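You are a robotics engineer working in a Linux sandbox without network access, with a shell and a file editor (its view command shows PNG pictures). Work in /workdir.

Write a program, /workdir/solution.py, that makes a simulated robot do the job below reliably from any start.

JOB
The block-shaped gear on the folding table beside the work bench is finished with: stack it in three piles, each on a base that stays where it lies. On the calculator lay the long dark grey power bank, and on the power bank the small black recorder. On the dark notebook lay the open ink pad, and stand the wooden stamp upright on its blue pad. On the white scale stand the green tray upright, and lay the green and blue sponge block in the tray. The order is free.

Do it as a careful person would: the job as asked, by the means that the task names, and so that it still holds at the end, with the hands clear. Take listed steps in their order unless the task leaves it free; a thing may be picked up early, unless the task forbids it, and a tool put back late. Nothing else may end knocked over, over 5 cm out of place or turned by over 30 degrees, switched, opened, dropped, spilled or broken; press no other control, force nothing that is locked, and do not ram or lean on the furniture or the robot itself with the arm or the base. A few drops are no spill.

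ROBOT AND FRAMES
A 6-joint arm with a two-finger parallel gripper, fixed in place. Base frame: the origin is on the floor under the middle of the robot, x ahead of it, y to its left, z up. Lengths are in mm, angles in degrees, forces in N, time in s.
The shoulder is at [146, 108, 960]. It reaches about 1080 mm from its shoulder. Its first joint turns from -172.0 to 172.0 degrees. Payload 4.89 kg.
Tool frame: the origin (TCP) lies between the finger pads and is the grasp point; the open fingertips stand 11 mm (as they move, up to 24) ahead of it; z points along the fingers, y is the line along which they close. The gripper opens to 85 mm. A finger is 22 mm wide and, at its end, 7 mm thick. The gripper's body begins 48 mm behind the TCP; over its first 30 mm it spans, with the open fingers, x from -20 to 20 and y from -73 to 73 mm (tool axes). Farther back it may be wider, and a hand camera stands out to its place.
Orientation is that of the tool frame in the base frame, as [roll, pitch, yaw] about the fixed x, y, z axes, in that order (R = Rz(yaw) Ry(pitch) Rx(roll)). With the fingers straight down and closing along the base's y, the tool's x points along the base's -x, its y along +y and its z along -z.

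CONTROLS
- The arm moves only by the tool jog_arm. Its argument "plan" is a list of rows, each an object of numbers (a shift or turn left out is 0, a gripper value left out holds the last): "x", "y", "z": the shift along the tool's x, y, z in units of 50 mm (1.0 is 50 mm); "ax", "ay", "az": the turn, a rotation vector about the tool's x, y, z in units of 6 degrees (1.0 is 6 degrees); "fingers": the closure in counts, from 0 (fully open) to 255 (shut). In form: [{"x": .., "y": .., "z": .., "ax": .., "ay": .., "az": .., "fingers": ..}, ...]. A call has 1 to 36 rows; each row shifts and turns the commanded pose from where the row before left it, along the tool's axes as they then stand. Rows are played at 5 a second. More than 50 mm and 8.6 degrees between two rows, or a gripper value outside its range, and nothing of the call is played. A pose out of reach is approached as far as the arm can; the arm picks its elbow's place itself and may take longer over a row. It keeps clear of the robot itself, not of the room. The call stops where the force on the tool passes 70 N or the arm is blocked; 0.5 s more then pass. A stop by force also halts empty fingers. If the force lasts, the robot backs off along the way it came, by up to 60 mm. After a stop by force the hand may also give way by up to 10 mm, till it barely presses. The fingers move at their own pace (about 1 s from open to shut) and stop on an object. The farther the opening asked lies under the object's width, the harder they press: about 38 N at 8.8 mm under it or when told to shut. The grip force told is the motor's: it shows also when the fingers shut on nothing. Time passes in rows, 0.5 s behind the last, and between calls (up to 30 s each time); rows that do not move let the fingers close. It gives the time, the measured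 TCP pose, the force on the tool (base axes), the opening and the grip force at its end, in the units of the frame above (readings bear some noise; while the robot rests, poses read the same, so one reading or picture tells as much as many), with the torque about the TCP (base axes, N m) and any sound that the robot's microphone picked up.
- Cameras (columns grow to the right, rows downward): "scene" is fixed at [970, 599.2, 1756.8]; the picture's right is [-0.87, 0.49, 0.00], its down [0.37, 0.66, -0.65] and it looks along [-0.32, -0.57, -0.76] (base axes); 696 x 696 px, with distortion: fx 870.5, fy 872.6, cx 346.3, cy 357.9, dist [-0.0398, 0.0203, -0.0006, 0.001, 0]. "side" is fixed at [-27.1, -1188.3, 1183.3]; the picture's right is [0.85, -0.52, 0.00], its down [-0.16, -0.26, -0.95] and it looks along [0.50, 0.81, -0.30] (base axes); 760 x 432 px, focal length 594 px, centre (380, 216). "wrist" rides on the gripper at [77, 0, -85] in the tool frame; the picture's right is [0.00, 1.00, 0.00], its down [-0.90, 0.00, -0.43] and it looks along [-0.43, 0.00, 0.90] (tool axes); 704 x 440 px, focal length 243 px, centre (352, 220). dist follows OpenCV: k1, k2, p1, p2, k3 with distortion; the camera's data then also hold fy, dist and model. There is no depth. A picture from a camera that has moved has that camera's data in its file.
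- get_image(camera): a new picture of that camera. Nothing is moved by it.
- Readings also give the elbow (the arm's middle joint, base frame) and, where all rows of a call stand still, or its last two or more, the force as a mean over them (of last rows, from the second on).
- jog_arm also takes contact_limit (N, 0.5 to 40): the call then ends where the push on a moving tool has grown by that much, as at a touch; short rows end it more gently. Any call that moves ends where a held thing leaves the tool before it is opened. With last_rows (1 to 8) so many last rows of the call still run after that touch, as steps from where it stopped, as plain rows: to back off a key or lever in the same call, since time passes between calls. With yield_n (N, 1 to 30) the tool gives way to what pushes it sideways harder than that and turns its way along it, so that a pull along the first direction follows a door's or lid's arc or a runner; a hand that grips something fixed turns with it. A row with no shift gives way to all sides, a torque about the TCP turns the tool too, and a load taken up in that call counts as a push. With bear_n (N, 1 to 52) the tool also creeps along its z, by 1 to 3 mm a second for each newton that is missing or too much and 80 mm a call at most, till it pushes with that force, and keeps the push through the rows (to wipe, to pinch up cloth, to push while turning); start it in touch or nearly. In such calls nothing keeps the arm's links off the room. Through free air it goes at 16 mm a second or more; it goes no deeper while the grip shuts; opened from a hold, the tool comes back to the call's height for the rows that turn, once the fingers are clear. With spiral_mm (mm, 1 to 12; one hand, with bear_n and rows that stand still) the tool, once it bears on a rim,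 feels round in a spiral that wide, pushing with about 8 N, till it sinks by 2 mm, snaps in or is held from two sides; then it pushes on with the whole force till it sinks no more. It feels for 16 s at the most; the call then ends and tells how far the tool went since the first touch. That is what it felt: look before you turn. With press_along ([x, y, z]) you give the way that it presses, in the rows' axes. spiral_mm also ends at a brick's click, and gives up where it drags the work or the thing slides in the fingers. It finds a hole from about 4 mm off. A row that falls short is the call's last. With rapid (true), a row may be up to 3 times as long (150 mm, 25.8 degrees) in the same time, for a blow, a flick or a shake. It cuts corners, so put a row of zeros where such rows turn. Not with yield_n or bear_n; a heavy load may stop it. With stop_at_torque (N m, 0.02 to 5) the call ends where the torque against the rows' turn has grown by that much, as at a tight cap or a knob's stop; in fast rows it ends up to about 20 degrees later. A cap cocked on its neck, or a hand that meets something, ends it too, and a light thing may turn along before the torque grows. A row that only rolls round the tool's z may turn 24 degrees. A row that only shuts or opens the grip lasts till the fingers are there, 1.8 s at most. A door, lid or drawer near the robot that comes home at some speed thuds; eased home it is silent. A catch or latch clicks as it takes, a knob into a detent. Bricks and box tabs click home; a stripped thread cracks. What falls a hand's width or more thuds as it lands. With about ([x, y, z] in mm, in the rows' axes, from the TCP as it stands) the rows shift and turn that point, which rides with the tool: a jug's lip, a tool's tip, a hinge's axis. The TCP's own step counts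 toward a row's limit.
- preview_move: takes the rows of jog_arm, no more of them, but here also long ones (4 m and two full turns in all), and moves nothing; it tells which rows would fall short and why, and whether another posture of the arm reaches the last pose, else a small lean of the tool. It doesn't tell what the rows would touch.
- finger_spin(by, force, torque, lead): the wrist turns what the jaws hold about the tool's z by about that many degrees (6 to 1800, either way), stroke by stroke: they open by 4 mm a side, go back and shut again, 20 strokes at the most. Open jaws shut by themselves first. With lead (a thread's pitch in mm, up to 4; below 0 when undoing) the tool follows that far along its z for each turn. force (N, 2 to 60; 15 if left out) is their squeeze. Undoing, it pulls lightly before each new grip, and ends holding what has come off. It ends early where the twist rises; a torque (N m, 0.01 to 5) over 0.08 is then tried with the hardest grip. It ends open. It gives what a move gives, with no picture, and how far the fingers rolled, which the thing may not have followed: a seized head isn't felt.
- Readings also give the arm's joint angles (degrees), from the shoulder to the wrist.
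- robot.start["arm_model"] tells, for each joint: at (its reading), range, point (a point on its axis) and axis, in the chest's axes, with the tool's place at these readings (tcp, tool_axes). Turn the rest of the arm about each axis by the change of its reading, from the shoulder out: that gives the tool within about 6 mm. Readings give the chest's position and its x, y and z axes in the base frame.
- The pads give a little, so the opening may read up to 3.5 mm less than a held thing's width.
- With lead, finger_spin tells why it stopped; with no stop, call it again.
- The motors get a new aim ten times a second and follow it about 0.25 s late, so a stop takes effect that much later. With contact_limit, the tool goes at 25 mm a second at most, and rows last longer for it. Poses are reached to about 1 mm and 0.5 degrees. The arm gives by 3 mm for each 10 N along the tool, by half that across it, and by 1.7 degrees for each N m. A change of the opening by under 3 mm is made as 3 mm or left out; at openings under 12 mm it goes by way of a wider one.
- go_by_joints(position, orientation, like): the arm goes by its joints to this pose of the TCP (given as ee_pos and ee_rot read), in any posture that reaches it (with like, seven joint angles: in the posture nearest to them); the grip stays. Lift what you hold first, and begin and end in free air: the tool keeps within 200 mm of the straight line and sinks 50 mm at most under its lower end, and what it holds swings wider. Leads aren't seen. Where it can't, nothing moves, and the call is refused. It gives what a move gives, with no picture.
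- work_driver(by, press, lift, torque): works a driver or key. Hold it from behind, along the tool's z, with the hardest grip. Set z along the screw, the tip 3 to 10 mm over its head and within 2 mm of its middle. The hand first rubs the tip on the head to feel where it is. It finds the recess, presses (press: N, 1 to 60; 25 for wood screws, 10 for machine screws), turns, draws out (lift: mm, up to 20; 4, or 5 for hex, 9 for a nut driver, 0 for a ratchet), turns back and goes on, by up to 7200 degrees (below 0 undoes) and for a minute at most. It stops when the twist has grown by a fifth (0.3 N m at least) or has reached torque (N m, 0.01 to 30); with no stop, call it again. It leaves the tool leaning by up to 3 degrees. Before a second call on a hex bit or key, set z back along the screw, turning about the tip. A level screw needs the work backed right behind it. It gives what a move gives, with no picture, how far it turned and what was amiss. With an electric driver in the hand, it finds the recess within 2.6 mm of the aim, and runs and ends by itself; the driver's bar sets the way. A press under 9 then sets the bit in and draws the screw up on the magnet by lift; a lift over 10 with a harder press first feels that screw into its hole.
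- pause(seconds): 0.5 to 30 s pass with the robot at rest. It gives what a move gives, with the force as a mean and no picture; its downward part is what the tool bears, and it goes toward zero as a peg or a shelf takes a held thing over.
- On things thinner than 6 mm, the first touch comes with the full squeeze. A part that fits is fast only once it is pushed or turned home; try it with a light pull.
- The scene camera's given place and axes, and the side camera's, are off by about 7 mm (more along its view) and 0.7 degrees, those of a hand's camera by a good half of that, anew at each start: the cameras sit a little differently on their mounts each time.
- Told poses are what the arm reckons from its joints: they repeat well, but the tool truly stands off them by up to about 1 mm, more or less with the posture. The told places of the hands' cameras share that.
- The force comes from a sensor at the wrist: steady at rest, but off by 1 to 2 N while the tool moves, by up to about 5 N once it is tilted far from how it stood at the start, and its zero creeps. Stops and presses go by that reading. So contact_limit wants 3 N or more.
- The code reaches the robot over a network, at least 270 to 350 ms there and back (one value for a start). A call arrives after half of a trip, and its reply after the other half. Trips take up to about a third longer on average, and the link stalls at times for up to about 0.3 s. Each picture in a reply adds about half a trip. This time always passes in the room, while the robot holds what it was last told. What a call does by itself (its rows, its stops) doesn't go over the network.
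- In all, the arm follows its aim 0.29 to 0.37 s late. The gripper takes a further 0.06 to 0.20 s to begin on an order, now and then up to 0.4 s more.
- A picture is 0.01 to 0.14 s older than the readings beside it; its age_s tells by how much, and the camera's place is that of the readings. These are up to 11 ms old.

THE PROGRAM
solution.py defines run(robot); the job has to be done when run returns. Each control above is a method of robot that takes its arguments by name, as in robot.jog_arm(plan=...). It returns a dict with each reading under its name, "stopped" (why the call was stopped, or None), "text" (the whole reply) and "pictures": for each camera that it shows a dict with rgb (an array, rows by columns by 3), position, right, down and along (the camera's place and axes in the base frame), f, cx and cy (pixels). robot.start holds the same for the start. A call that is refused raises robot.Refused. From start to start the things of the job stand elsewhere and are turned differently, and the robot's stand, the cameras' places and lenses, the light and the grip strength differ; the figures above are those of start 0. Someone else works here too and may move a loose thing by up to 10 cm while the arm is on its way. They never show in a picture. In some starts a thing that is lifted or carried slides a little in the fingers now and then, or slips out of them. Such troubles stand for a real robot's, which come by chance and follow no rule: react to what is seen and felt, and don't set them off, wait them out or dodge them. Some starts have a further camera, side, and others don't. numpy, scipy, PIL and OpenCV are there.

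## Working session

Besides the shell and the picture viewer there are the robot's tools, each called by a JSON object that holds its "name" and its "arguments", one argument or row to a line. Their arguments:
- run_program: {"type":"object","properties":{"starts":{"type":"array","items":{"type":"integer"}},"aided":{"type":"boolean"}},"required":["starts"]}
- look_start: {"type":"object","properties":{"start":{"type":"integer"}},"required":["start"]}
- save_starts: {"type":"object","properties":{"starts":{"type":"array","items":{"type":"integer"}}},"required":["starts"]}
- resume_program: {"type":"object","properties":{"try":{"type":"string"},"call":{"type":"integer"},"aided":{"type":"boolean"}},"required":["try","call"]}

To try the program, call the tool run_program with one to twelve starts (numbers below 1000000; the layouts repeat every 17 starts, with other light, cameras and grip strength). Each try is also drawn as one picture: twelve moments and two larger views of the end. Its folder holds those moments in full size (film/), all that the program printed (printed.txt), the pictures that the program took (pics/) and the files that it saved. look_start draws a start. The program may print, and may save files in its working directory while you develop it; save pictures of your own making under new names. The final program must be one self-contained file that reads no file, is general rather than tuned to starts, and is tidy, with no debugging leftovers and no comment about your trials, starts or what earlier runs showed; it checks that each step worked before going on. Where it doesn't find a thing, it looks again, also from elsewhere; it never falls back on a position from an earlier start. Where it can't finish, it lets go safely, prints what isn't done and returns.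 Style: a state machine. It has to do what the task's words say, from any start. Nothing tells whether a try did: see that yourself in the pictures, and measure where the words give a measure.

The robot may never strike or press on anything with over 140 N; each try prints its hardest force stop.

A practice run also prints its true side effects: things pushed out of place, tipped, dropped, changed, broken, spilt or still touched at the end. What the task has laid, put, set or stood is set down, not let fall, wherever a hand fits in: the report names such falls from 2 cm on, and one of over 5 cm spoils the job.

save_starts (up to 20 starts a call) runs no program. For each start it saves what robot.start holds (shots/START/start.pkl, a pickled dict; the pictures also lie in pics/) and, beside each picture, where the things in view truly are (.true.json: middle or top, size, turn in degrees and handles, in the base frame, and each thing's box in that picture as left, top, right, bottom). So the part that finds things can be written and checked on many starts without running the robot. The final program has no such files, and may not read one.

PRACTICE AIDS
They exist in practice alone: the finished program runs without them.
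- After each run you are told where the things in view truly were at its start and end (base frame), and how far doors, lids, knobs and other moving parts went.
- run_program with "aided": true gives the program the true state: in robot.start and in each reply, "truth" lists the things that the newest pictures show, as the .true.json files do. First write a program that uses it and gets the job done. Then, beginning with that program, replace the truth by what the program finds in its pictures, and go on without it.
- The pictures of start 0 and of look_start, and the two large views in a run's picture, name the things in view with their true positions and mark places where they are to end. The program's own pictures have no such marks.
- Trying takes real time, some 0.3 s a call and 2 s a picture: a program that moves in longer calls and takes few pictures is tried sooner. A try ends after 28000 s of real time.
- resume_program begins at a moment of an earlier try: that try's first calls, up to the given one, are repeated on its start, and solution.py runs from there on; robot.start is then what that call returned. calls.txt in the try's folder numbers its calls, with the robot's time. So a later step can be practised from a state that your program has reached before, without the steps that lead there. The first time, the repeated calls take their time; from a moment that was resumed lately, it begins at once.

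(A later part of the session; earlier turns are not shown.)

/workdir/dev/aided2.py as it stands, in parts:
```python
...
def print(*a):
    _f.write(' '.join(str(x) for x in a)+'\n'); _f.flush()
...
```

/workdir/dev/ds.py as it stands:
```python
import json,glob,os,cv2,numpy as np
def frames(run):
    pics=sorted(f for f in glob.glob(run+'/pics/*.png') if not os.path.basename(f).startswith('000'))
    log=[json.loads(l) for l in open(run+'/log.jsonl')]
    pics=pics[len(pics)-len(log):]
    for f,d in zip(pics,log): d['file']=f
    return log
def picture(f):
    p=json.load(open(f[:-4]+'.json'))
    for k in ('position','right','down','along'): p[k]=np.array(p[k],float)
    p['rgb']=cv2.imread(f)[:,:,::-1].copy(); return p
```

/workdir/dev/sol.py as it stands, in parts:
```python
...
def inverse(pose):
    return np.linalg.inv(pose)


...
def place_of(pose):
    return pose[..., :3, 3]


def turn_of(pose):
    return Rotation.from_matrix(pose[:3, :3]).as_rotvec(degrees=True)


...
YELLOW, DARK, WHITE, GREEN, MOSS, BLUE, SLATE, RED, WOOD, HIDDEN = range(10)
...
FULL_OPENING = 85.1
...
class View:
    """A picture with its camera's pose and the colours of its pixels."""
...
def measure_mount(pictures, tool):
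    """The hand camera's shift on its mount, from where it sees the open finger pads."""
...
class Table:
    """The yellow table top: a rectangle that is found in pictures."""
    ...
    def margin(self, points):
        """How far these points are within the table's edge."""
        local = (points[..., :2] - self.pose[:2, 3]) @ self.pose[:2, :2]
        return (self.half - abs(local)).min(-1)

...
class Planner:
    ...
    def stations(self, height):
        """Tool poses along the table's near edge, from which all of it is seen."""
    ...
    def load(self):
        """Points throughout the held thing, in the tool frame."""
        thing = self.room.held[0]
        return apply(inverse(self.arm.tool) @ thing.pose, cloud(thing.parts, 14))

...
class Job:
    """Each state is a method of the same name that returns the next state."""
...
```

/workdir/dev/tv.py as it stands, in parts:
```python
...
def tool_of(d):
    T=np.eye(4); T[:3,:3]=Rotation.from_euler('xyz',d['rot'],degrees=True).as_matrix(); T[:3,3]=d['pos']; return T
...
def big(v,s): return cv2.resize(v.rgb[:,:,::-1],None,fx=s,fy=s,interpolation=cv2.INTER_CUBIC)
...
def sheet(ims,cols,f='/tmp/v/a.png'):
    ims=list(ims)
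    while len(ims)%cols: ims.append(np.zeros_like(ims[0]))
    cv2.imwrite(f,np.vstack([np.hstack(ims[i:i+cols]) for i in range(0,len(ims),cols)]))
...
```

```bash
cd /workdir; cat dev/m.py; cat dev/lv.py | head -40; ls dev; python - <<'E'
import json,glob
for f in sorted(glob.glob('runs/025_start1012/pics/*wrist.json')):
    d=json.load(open(f)); print(f[-14:-5], [round(x) for x in d['position']], [round(x,2) for x in d['along']])
E
```

```text
import sys,cv2,numpy as np
out=sys.argv[1]; cols=int(sys.argv[2]); sc=float(sys.argv[3]); ims=[cv2.imread(f) for f in sys.argv[4:]]
h=max(i.shape[0] for i in ims); w=max(i.shape[1] for i in ims)
L=[]
for i,f in zip(ims,sys.argv[4:]):
    c=np.zeros((h,w,3),np.uint8); c[:i.shape[0],:i.shape[1]]=i
    c=cv2.resize(c,None,fx=sc,fy=sc,interpolation=cv2.INTER_AREA if sc<1 else cv2.INTER_CUBIC)
    cv2.putText(c,'/'.join(f.split('/')[-3::2]),(4,14),0,.45,(0,255,255),1); L.append(c)
while len(L)%cols: L.append(np.zeros_like(L[0]))
cv2.imwrite(out,np.vstack([np.hstack(L[i:i+cols]) for i in range(0,len(L),cols)]))
"""lv.py RUN pic[:thing] ... -> /tmp/v/a.png: pictures with beliefs (red) and truth (magenta)"""
from tv import *
def rec(run):
    R=frames('runs/'+run)
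    for d,e in zip(R,R[1:]+R[-1:]): d['after']=e['belief']
    return R
def vw(d,m=None): return view_of(d,np.array(m or d['mount'] or np.eye(4)))
if __name__=='__main__':
    R=rec(sys.argv[1]); ims=[]
    for a in sys.argv[2:]:
        k,*n=a.split(':'); d=R[int(k)-1]; v=vw(d,R[-1]['mount']); TP=true_poses(d['truth'])
        if n:
            n=[x for x in SHAPES if x.startswith(n[0])][0]; P=([np.array(d['after'][n][0])] if n in d['after'] else [])+([TP[n][0]] if n in TP else [])
            im=crop(v,SHAPES[n],P,440); im=np.pad(im,((0,0),(0,264 if any(':' not in x for x in sys.argv[2:]) else 0),(0,0)))
        else:
            im=big(v,1)
            for n,(P,m,_) in d['after'].items(): draw(im,v,SHAPES[n],np.array(P),(255,255,0) if m else (0,0,255))
        cv2.putText(im,a,(5,18),0,.6,(255,255,255),2); ims.append(im)
    sheet(ims,min(len(ims),2 if ims[0].shape[1]>500 else 3))
aided1.py
aided2.py
base.py
best_mounts.pkl
build.sh
cals.py
col.py
drop.py
ds.py
ed.py
ev.sh
ev2.sh
final_019.py
final_025.py
fing.py
fing2.py
hooks.py
lg.sh
lv.py
lv2.py
m.py
miss.sh
mkresume.py
p1_geometry.py
p2_shapes.py
p3_vision.py
p4_world.py
p5_arm.py
p6_plan.py
p7_machine.py
rect.py
resume.py
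selfcal.py
sol.py
t_case.py
t_cls.py
t_dead.py
t_dims.py
t_false.py
t_fit.py
t_miss.py
t_miss2.py
t_over.py
t_plan.py
t_replay.py
t_rim.py
t_route.py
t_routes.py
t_score.py
t_search.py
t_side.py
t_stamp.py
t_stats.py
t_survey.py
t_table.py
t_worst.py
tv.py
000_wrist [479, 82, 1065] [0.43, 0.0, -0.9]
003_wrist [539, -579, 1080] [0.43, 0.05, -0.9]
005_wrist [510, -219, 1080] [0.43, 0.04, -0.9]
008_wrist [532, -93, 957] [0.42, 0.11, -0.9]
011_wrist [641, -32, 969] [-0.23, -0.42, -0.88]
013_wrist [550, 10, 914] [0.17, -0.63, -0.76]
016_wrist [558, -688, 1000] [0.43, 0.05, -0.9]
018_wrist [536, -474, 999] [0.43, 0.04, -0.9]
021_wrist [513, -261, 1002] [0.42, 0.05, -0.9]
023_wrist [494, -48, 1001] [0.43, 0.05, -0.9]
026_wrist [529, -82, 957] [0.43, 0.0, -0.9]
029_wrist [642, -29, 968] [-0.23, -0.43, -0.87]
031_wrist [548, 22, 908] [0.04, -0.68, -0.73]
034_wrist [536, -474, 1041] [0.43, 0.04, -0.9]
036_wrist [515, -261, 1041] [0.43, 0.04, -0.9]
039_wrist [492, -48, 1042] [0.42, 0.05, -0.9]
041_wrist [833, -1, 958] [0.38, 0.22, -0.9]
044_wrist [842, 133, 963] [0.17, -0.63, -0.76]
047_wrist [907, 42, 939] [-0.37, -0.22, -0.9]
050_wrist [534, -475, 1079] [0.43, 0.05, -0.9]
052_wrist [515, -260, 1081] [0.43, 0.04, -0.9]
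055_wrist [493, -48, 1080] [0.43, 0.05, -0.9]
057_wrist [494, -60, 990] [0.43, 0.0, -0.9]
061_wrist [539, 16, 835] [0.0, -0.43, -0.9]
065_wrist [540, 16, 800] [0.0, -0.43, -0.9]
070_wrist [690, -78, 851] [0.0, -0.38, -0.92]
077_wrist [730, -125, 961] [-0.38, -0.22, -0.9]
081_wrist [611, -157, 863] [-0.35, -0.28, -0.89]
086_wrist [587, -151, 840] [-0.27, -0.33, -0.9]
090_wrist [587, -151, 806] [-0.27, -0.33, -0.9]
095_wrist [690, -91, 867] [0.01, -0.39, -0.92]
103_wrist [647, -101, 981] [0.11, -0.48, -0.87]
106_wrist [690, -358, 954] [-0.12, -0.13, -0.98]
110_wrist [461, -360, 820] [0.61, 0.22, -0.76]
114_wrist [460, -360, 791] [0.61, 0.22, -0.76]
119_wrist [604, -348, 841] [0.65, -0.0, -0.76]
127_wrist [690, -364, 954] [-0.09, -0.16, -0.98]
130_wrist [621, -539, 939] [-0.3, -0.3, -0.9]
133_wrist [660, -526, 823] [-0.22, -0.36, -0.9]
136_wrist [659, -527, 803] [-0.23, -0.36, -0.9]
147_wrist [730, 91, 958] [0.42, -0.11, -0.9]
149_wrist [820, 9, 978] [-0.12, 0.48, -0.87]
153_wrist [708, 131, 841] [0.41, -0.13, -0.9]
156_wrist [708, 131, 820] [0.41, -0.13, -0.9]
161_wrist [823, 82, 837] [0.43, -0.0, -0.9]
163_wrist [825, 85, 834] [0.43, 0.0, -0.9]
169_wrist [901, 93, 951] [0.0, -0.43, -0.9]
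172_wrist [464, 200, 959] [0.11, -0.41, -0.9]
174_wrist [466, 206, 959] [0.11, -0.41, -0.9]
177_wrist [476, 30, 957] [0.13, 0.66, -0.74]
179_wrist [400, 238, 915] [0.57, -0.37, -0.73]
181_wrist [555, -688, 997] [0.43, 0.05, -0.9]
184_wrist [535, -474, 999] [0.43, 0.04, -0.9]
186_wrist [514, -261, 1001] [0.43, 0.05, -0.9]
188_wrist [494, -49, 1002] [0.43, 0.05, -0.9]
190_wrist [438, 141, 960] [0.38, 0.21, -0.9]
192_wrist [511, 33, 956] [-0.04, 0.69, -0.73]
195_wrist [448, 266, 915] [0.31, -0.61, -0.73]
197_wrist [534, -474, 1043] [0.43, 0.04, -0.9]
199_wrist [514, -260, 1040] [0.43, 0.04, -0.9]
201_wrist [492, -49, 1042] [0.42, 0.05, -0.9]
204_wrist [441, 113, 968] [0.38, 0.22, -0.9]
206_wrist [514, 213, 986] [0.01, -0.49, -0.87]
208_wrist [405, 212, 925] [0.37, -0.57, -0.73]
210_wrist [537, -474, 1082] [0.43, 0.05, -0.9]
213_wrist [515, -260, 1080] [0.43, 0.04, -0.9]
215_wrist [494, -47, 1080] [0.42, 0.04, -0.9]
218_wrist [626, -439, 857] [0.43, 0.16, -0.89]
223_wrist [625, -432, 816] [0.43, 0.16, -0.89]
227_wrist [530, -60, 859] [0.43, 0.16, -0.89]
229_wrist [624, 5, 860] [0.43, 0.16, -0.89]
237_wrist [655, 77, 966] [0.42, 0.11, -0.9]
239_wrist [692, -193, 961] [-0.0, 0.43, -0.9]
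241_wrist [688, 46, 967] [0.11, 0.42, -0.9]
243_wrist [888, 6, 952] [0.11, 0.42, -0.9]
```

```bash
cd /workdir; cat dev/tv.py; cat dev/t_table.py; cat runs/025_start1012/pics/003_wrist.json; R=runs/025_start1012/pics; python dev/m.py /tmp/v/a.png 2 0.9 $R/000_scene.png $R/000_wrist.png $R/003_wrist.png $R/005_wrist.png
```

```text
import sys,pickle; sys.path.insert(0,'/workdir/dev')
from ds import *
import sol
from sol import *
NAMES={'calculator':'calculator','notebook':'notebook','power bank':'power bank','recorder':'small recorder','ink pad':'ink pad','stamp':'rubber stamp','tray':'green parts tray','sponge':'sponge','scale':'kitchen scale pan_top'}
RUNS=['004_start0']+['005_start%d'%i for i in range(1,7)]
def tool_of(d):
    T=np.eye(4); T[:3,:3]=Rotation.from_euler('xyz',d['rot'],degrees=True).as_matrix(); T[:3,3]=d['pos']; return T
def view_of(d,m=np.eye(4)):
    p=picture(d['file']); v=View(p,m,tool_of(d),d['width']); v.rgb=p['rgb']; v.tool=tool_of(d); return v
def true_poses(truth):
    T={t['name']+('_top' if 'top' in t else ''):t for t in truth}; out={}
    for n,k in NAMES.items():
        if k not in T: continue
        t=T[k]
        if n=='scale': P=rigid([*t['top'][:2],700],[0,0,t['yaw']])@rigid([0,-18,0]); tilt=0
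        elif n=='sponge':
            c=np.array(t['corners'])[:,:2]; e=max([c[1]-c[0],c[2]-c[1]],key=np.linalg.norm)
            P=rigid([*t['centre'][:2],t['centre'][2]-16],[0,0,np.degrees(np.arctan2(e[1],e[0]))-90]); tilt=0 if t['top_z']-t['centre'][2]<18 else 9
        else:
            P=rigid([*t['centre'][:2],t['foot_top_z'][0] if t['tilt']==0 else t['centre'][2]-t['size'][2]/2],[0,0,t['yaw']]); tilt=t['tilt']
        out[n]=(P,tilt)
    return out
def rimpix(v,parts,pose): return v.rim(parts,pose,np.zeros_like(v.blank))[0].pixels if 0 else np.vstack([v.project(v.contour(apply(pose,p.points))[1]) for p in parts if p.kind!=HOLLOW])
def draw(im,v,parts,pose,col=(0,0,255),s=1):
    for p in rimpix(v,parts,pose):
        if np.abs(p).max()<3000: cv2.circle(im,tuple(np.round((p+.5)*s-.5).astype(int).tolist()),0 if s<2 else 1,col,-1)
def big(v,s): return cv2.resize(v.rgb[:,:,::-1],None,fx=s,fy=s,interpolation=cv2.INTER_CUBIC)
def crop(v,parts,poses,size=400):
    pix=rimpix(v,parts,poses[0]); c=(pix.min(0)+pix.max(0))/2; h=(pix.max(0)-pix.min(0)).max()/2+14; s=size/2/h
    A=np.array([[s,0,size/2-s*c[0]],[0,s,size/2-s*c[1]]]); im=cv2.warpAffine((255*(v.rgb[:,:,::-1]/255.)**.8).astype(np.uint8),A,(size,size),flags=cv2.INTER_CUBIC)
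    for P,col in zip(poses,[(0,0,255),(255,0,255)]):
        for p in rimpix(v,parts,P): cv2.circle(im,tuple(np.clip(np.round(A@[*p,1]),-999,9999).astype(int).tolist()),1,col,-1)
    return im
def sheet(ims,cols,f='/tmp/v/a.png'):
    ims=list(ims)
    while len(ims)%cols: ims.append(np.zeros_like(ims[0]))
    cv2.imwrite(f,np.vstack([np.hstack(ims[i:i+cols]) for i in range(0,len(ims),cols)]))
def survey_of(run): return [d for d in frames('runs/'+run) if d['tag']=='survey' and d['cam']=='wrist']
def mount_of(run):
    S=survey_of(run); return measure_mount([picture(d['file']) for d in S],tool_of(S[0]))
def held_name(d):
    t=d['tag'].split(' ',1)
    if t[0] in('lifted','held','mid','over','set'): return {v:k for k,v in NAMES.items()}[t[1]]
def error(n,P,Q):
    E=inverse(P)@Q; y=turn_of(E)[2]
    if n in('notebook','tray','sponge','stamp'): y=(y+90)%180-90
    return np.round([*(Q[:3,3]-P[:3,3]),y],1)
from tv import *
for s in range(17):
    d=pickle.load(open(f'/workdir/shots/{s}/start.pkl','rb')); T=tool_of(dict(pos=d['ee_pos'],rot=d['ee_rot']))
    V=[View(d['pictures']['scene']),View(d['pictures']['wrist'],tool=T)]
    t=Table(V,700); tr=true_poses(json.load(open(f'/workdir/shots/{s}/pics/000_scene.true.json'))['things']).get('tray')
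    print(s,np.round(t.pose[:2,3]-(tr[0][:2,3]+49 if tr else 0)),np.round(t.half*2),round(turn_of(t.pose)[2],1))
{"position": [539.0, -579.0, 1080.4], "right": [-0.1054, 0.9945, -0.0008], "down": [0.8957, 0.0952, 0.4344], "along": [0.432, 0.0452, -0.9007], "f": 242.6, "cx": 352.0, "cy": 220.0, "age_s": 0.02}
```

View /tmp/v/a.png

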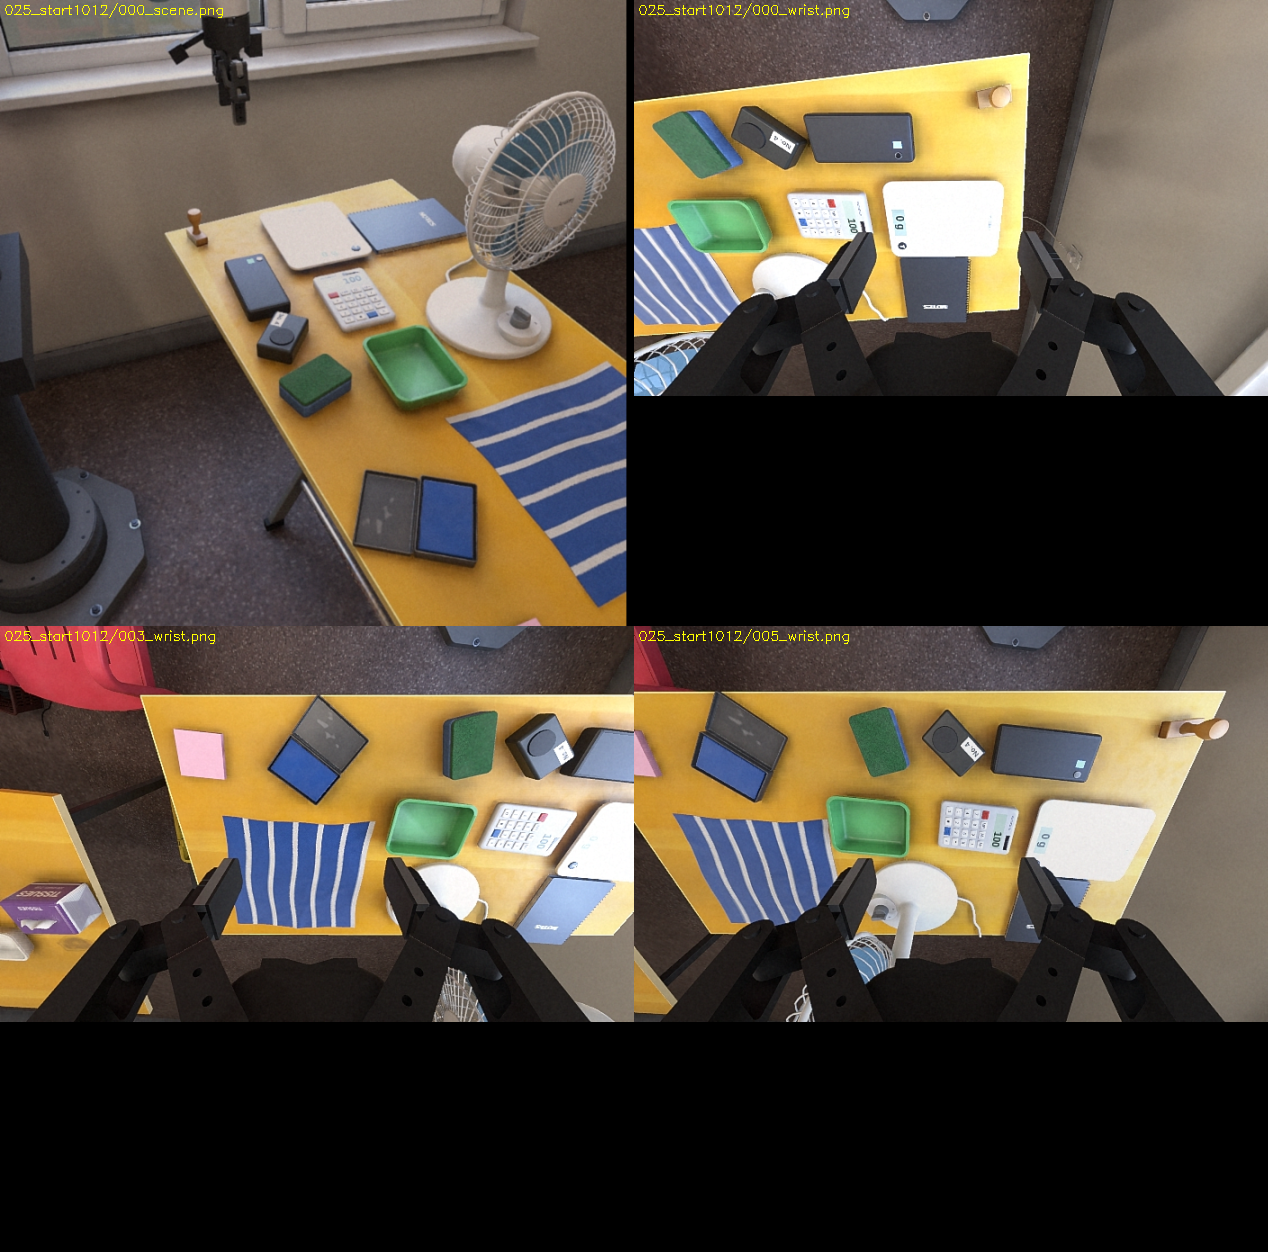

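```bash
cd /workdir; cat dev/ds.py; cat > dev/rp.py <<'E'
"""helpers for runs without logs: pictures -> views (tool pose from the told camera pose)"""
from tv import *
import glob,os
ALONG=np.array([-0.43,0,0.90]); 
def _cam_on_tool():
    d=pickle.load(open('/workdir/shots/0/start.pkl','rb')); T=tool_of(dict(pos=d['ee_pos'],rot=d['ee_rot']))
    return inverse(T)@View(d['pictures']['wrist']).camera
COT=_cam_on_tool()
def pic(run,k,cam='wrist'): return picture(f'/workdir/runs/{run}/pics/{k:03d}_{cam}.png')
def tool_at(p): return View(p).camera@inverse(COT)
def mkview(run,k,m=np.eye(4),opening=FULL_OPENING):
    p=pic(run,k); T=tool_at(p); v=View(p,m,T,opening); v.rgb=p['rgb']; v.tool=T; return v
def numbers(run): return [int(os.path.basename(f)[:3]) for f in sorted(glob.glob(f'/workdir/runs/{run}/pics/*_wrist.png'))]
E
cd dev; cat > /tmp/t1.py <<'E'
import sys; sys.path.insert(0,'/workdir/dev')
from rp import *
run='025_start1012'
S=[View(pic(run,0,'scene')),mkview(run,0)]
def show(t): print(np.round(t.pose[:2,3]),np.round(t.half*2),round(turn_of(t.pose)[2],1), 'stamp margin',t.margin(np.array([479.,150])))
show(Table(S,700))
P=[]
for k in (3,5):
    P.append(pic(run,k)); m=measure_mount(P,tool_at(P[0])); V=[mkview(run,j,m) for j in (3,5)[:len(P)]]
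    print(np.round(place_of(m),1),np.round(turn_of(m),2)); show(Table(S+V,700))
show(Table(V,700))
ims=[]
for v in [mkview(run,0)]+V+[mkview(run,k,m) for k in (172,)]:
    ims.append(big(v,1)); ims.append(cv2.merge([(255*v.colours[c]).astype(np.uint8) for c in (WHITE,YELLOW,WOOD)]))
sheet(ims,2)
E
python /tmp/t1.py
```

```text
import json,glob,os,cv2,numpy as np
def frames(run):
    pics=sorted(f for f in glob.glob(run+'/pics/*.png') if not os.path.basename(f).startswith('000'))
    log=[json.loads(l) for l in open(run+'/log.jsonl')]
    pics=pics[len(pics)-len(log):]
    for f,d in zip(pics,log): d['file']=f
    return log
def picture(f):
    p=json.load(open(f[:-4]+'.json'))
    for k in ('position','right','down','along'): p[k]=np.array(p[k],float)
    p['rgb']=cv2.imread(f)[:,:,::-1].copy(); return p
[ 742. -258.] [561. 958.] 5.9 stamp margin 46.03024687973101
[ 2.   0.8 -8.9] [0. 0. 0.]
[ 753. -309.] [ 551. 1063.] 5.7 stamp margin 47.1646913931786
[ 2.   0.8 -9. ] [0. 0. 0.]
[ 751. -310.] [ 547. 1063.] 5.7 stamp margin 46.66721960609493
[ 755. -344.] [547. 994.] 5.8 stamp margin -22.447075588894563
```

View /tmp/v/a.png

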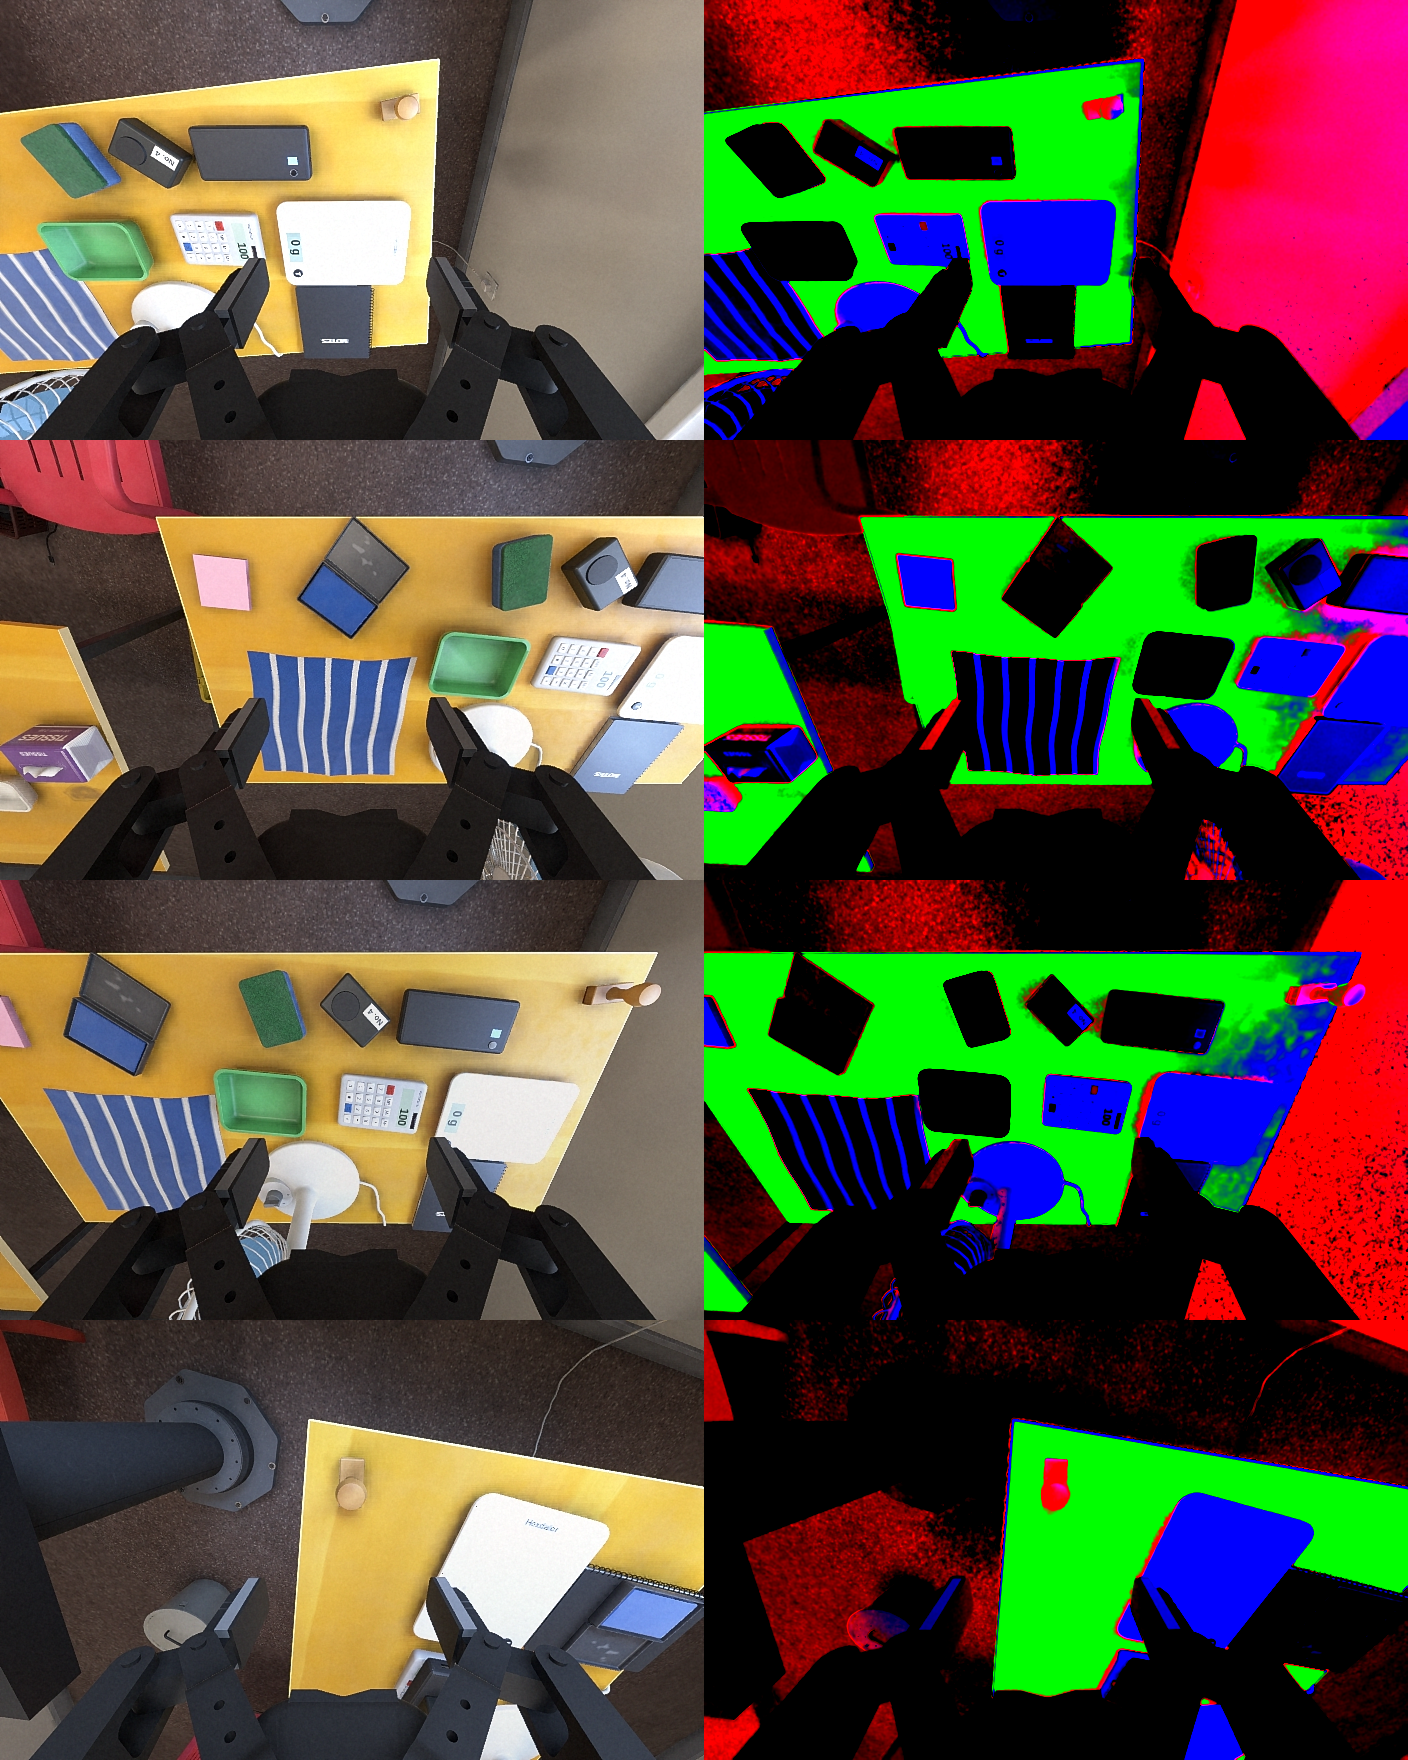

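```bash
cd /workdir/dev; cat >> rp.py <<'E'
class Fake:
    class Refused(Exception): pass
    def __init__(s,run):
        d=pickle.load(open('/workdir/shots/0/start.pkl','rb')); s.start=dict(d)
        s.start['pictures']={c:pic(run,0,c) for c in ('scene','wrist')}
        T=tool_at(s.start['pictures']['wrist']); s.start['ee_pos']=place_of(T).tolist()
        s.start['ee_rot']=Rotation.from_matrix(T[:3,:3]).as_euler('xyz',degrees=True).tolist()
E
cat > /tmp/t2.py <<'E'
import sys; sys.path.insert(0,'/workdir/dev')
from rp import *
for run in sorted(os.path.basename(r) for r in glob.glob('/workdir/runs/0[12][0-9]_start*') if os.path.exists(r+'/pics/000_scene.png') and r[-13:-10]!='xxx'):
    if run[:3] not in ('019','021','024','025'): continue
    j=Job(Fake(run)); f=j.room.things['fan']; t=j.room.table
    print(run,'table',np.round(t.pose[:2,3]),np.round(t.half*2),'fan rel',np.round(place_of(f.pose)[:2]-t.pose[:2,3]),np.round(place_of(f.pose)),f.missing,round(f.support,2),len(j.planner.stations(300)))
E
python /tmp/t2.py
```

```text
019_start1000 table [ 789. -236.] [553. 916.] fan rel [151. -23.] [ 940. -259.  698.] False 0.52 4
019_start1001 table [ 797. -205.] [ 555. 1065.] fan rel [141.  30.] [ 938. -176.  698.] False 0.66 4
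019_start1002 table [ 812. -222.] [ 589. 1032.] fan rel [128.  13.] [ 941. -209.  698.] False 0.47 4
019_start1003 table [ 744. -195.] [557. 949.] fan rel [151. -15.] [ 895. -210.  698.] False 0.49 4
019_start1004 table [ 795. -205.] [ 562. 1050.] fan rel [149.  19.] [ 943. -186.  698.] False 0.51 4
019_start1005 table [ 807. -250.] [ 580. 1065.] fan rel [150.  33.] [ 957. -217.  698.] False 0.54 4
019_start1006 table [ 751. -239.] [563. 932.] fan rel [146. -36.] [ 897. -275.  698.] False 0.55 4
019_start1007 table [ 737. -252.] [ 602. 1057.] fan rel [163.  47.] [ 901. -206.  698.] False 0.57 4
019_start1008 table [ 732. -280.] [ 634. 1138.] fan rel [175.  76.] [ 906. -205.  698.] False 0.58 4
019_start1009 table [ 798. -251.] [ 566. 1046.] fan rel [144.  30.] [ 942. -221.  698.] False 0.56 4
019_start1010 table [ 768. -270.] [ 561. 1067.] fan rel [146.  33.] [ 913. -237.  698.] False 0.47 4
019_start1011 table [ 805. -281.] [ 548. 1038.] fan rel [141.  26.] [ 946. -256.  698.] False 0.51 3
021_start53 table [ 775. -417.] [759. 587.] fan rel [167. 200.] [ 942. -217.  698.] False 0.56 4
021_start54 table [ 735. -246.] [541. 930.] fan rel [152. -35.] [ 887. -281.  698.] False 0.4 4
021_start55 table [ 738. -272.] [1075.  645.] fan rel [143.  32.] [ 880. -240.  698.] False 0.48 4
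021_start56 table [ 736. -280.] [ 677. 1118.] fan rel [195.  60.] [ 931. -220.  698.] False 0.63 4
021_start57 table [ 790. -241.] [ 577. 1047.] fan rel [156.  31.] [ 946. -210.  698.] False 0.62 4
021_start58 table [ 774. -274.] [ 603. 1073.] fan rel [165.  36.] [ 938. -238.  698.] False 0.58 4
024_start59 table [ 763. -276.] [635. 987.] fan rel [167.  -5.] [ 930. -281.  698.] False 0.55 4
024_start60 table [ 735. -276.] [ 568. 1005.] fan rel [151.  22.] [ 885. -254.  698.] False 0.49 4
024_start61 table [ 733. -275.] [ 550. 1034.] fan rel [133.  43.] [ 866. -232.  698.] False 0.43 4
024_start62 table [ 841. -201.] [ 582. 1076.] fan rel [158.  33.] [ 999. -168.  698.] False 0.57 3
024_start63 table [ 764. -256.] [1079.  629.] fan rel [155.  38.] [ 919. -218.  698.] False 0.38 4
024_start64 table [ 808. -210.] [1060.  605.] fan rel [159.  37.] [ 966. -173.  698.] False 0.51 4
025_start1012 table [ 742. -258.] [561. 958.] fan rel [-60. 325.] [683.  67. 698.] True 1.0 3
025_start1013 table [ 739. -252.] [ 554. 1059.] fan rel [138.  57.] [ 877. -195.  698.] False 0.4 4
025_start1014 table [ 839. -199.] [ 545. 1037.] fan rel [138.  26.] [ 977. -173.  698.] False 0.55 4
025_start1015 table [ 799. -246.] [ 555. 1033.] fan rel [146.  25.] [ 945. -221.  698.] False 0.64 4
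025_start1016 table [ 821. -199.] [ 623. 1057.] fan rel [178.  35.] [ 998. -164.  698.] False 0.63 4
025_start1017 table [ 805. -318.] [ 570. 1020.] fan rel [143.  55.] [ 948. -263.  698.] False 0.67 3
025_start1018 table [ 772. -215.] [1090.  665.] fan rel [180.  35.] [ 952. -180.  698.] False 0.67 4
025_start1019 table [ 761. -269.] [1083.  614.] fan rel [167.  38.] [ 928. -231.  698.] False 0.42 4
025_start1020 table [ 742. -233.] [ 562. 1045.] fan rel [135.  24.] [ 877. -209.  698.] False 0.39 4
025_start1021 table [ 815. -245.] [578. 993.] fan rel [145. 104.] [ 960. -141.  698.] False 0.48 4
025_start1022 table [ 726. -284.] [ 681. 1068.] fan rel [205.  39.] [ 931. -244.  698.] False 0.5 4
025_start1023 table [ 752. -242.] [569. 936.] fan rel [155. -17.] [ 907. -260.  698.] False 0.55 4
```

```bash
cd /workdir; python - <<'E'
import json,glob
for f in sorted(glob.glob('runs/025_start1015/pics/*wrist.json'))[:22]:
    d=json.load(open(f)); print(f[-14:-5], [round(x) for x in d['position']], [round(x,2) for x in d['along']])
E
R=runs/025_start1015/pics; F=($(ls $R/*wrist.png)); python dev/m.py /tmp/v/a.png 2 1 ${F[3]} ${F[4]} ${F[5]} ${F[6]} ${F[9]} ${F[13]}
```

```text
000_wrist [465, 144, 1086] [0.43, 0.0, -0.9]
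003_wrist [598, -603, 1085] [0.43, 0.04, -0.9]
005_wrist [583, -429, 1085] [0.43, 0.05, -0.9]
008_wrist [555, -185, 1086] [0.43, 0.05, -0.9]
010_wrist [536, 57, 1085] [0.43, 0.04, -0.9]
013_wrist [741, -148, 950] [0.0, 0.43, -0.9]
015_wrist [567, -50, 949] [0.22, 0.37, -0.9]
019_wrist [591, 67, 838] [-0.0, -0.43, -0.9]
024_wrist [571, 4, 839] [0.01, -0.43, -0.9]
028_wrist [571, 4, 806] [0.01, -0.43, -0.9]
033_wrist [741, -30, 855] [0.0, -0.38, -0.92]
041_wrist [782, -79, 965] [-0.37, -0.22, -0.9]
045_wrist [672, -174, 844] [-0.37, -0.22, -0.9]
050_wrist [672, -175, 811] [-0.37, -0.22, -0.9]
055_wrist [743, -20, 872] [-0.01, -0.39, -0.92]
063_wrist [784, -68, 994] [-0.38, -0.22, -0.9]
065_wrist [628, -315, 952] [-0.21, -0.38, -0.9]
069_wrist [625, -258, 823] [-0.13, -0.64, -0.76]
074_wrist [623, -258, 794] [-0.12, -0.64, -0.76]
079_wrist [619, -254, 857] [0.39, -0.42, -0.82]
081_wrist [650, -300, 843] [0.65, -0.01, -0.76]
090_wrist [750, -318, 959] [-0.0, -0.18, -0.98]
```

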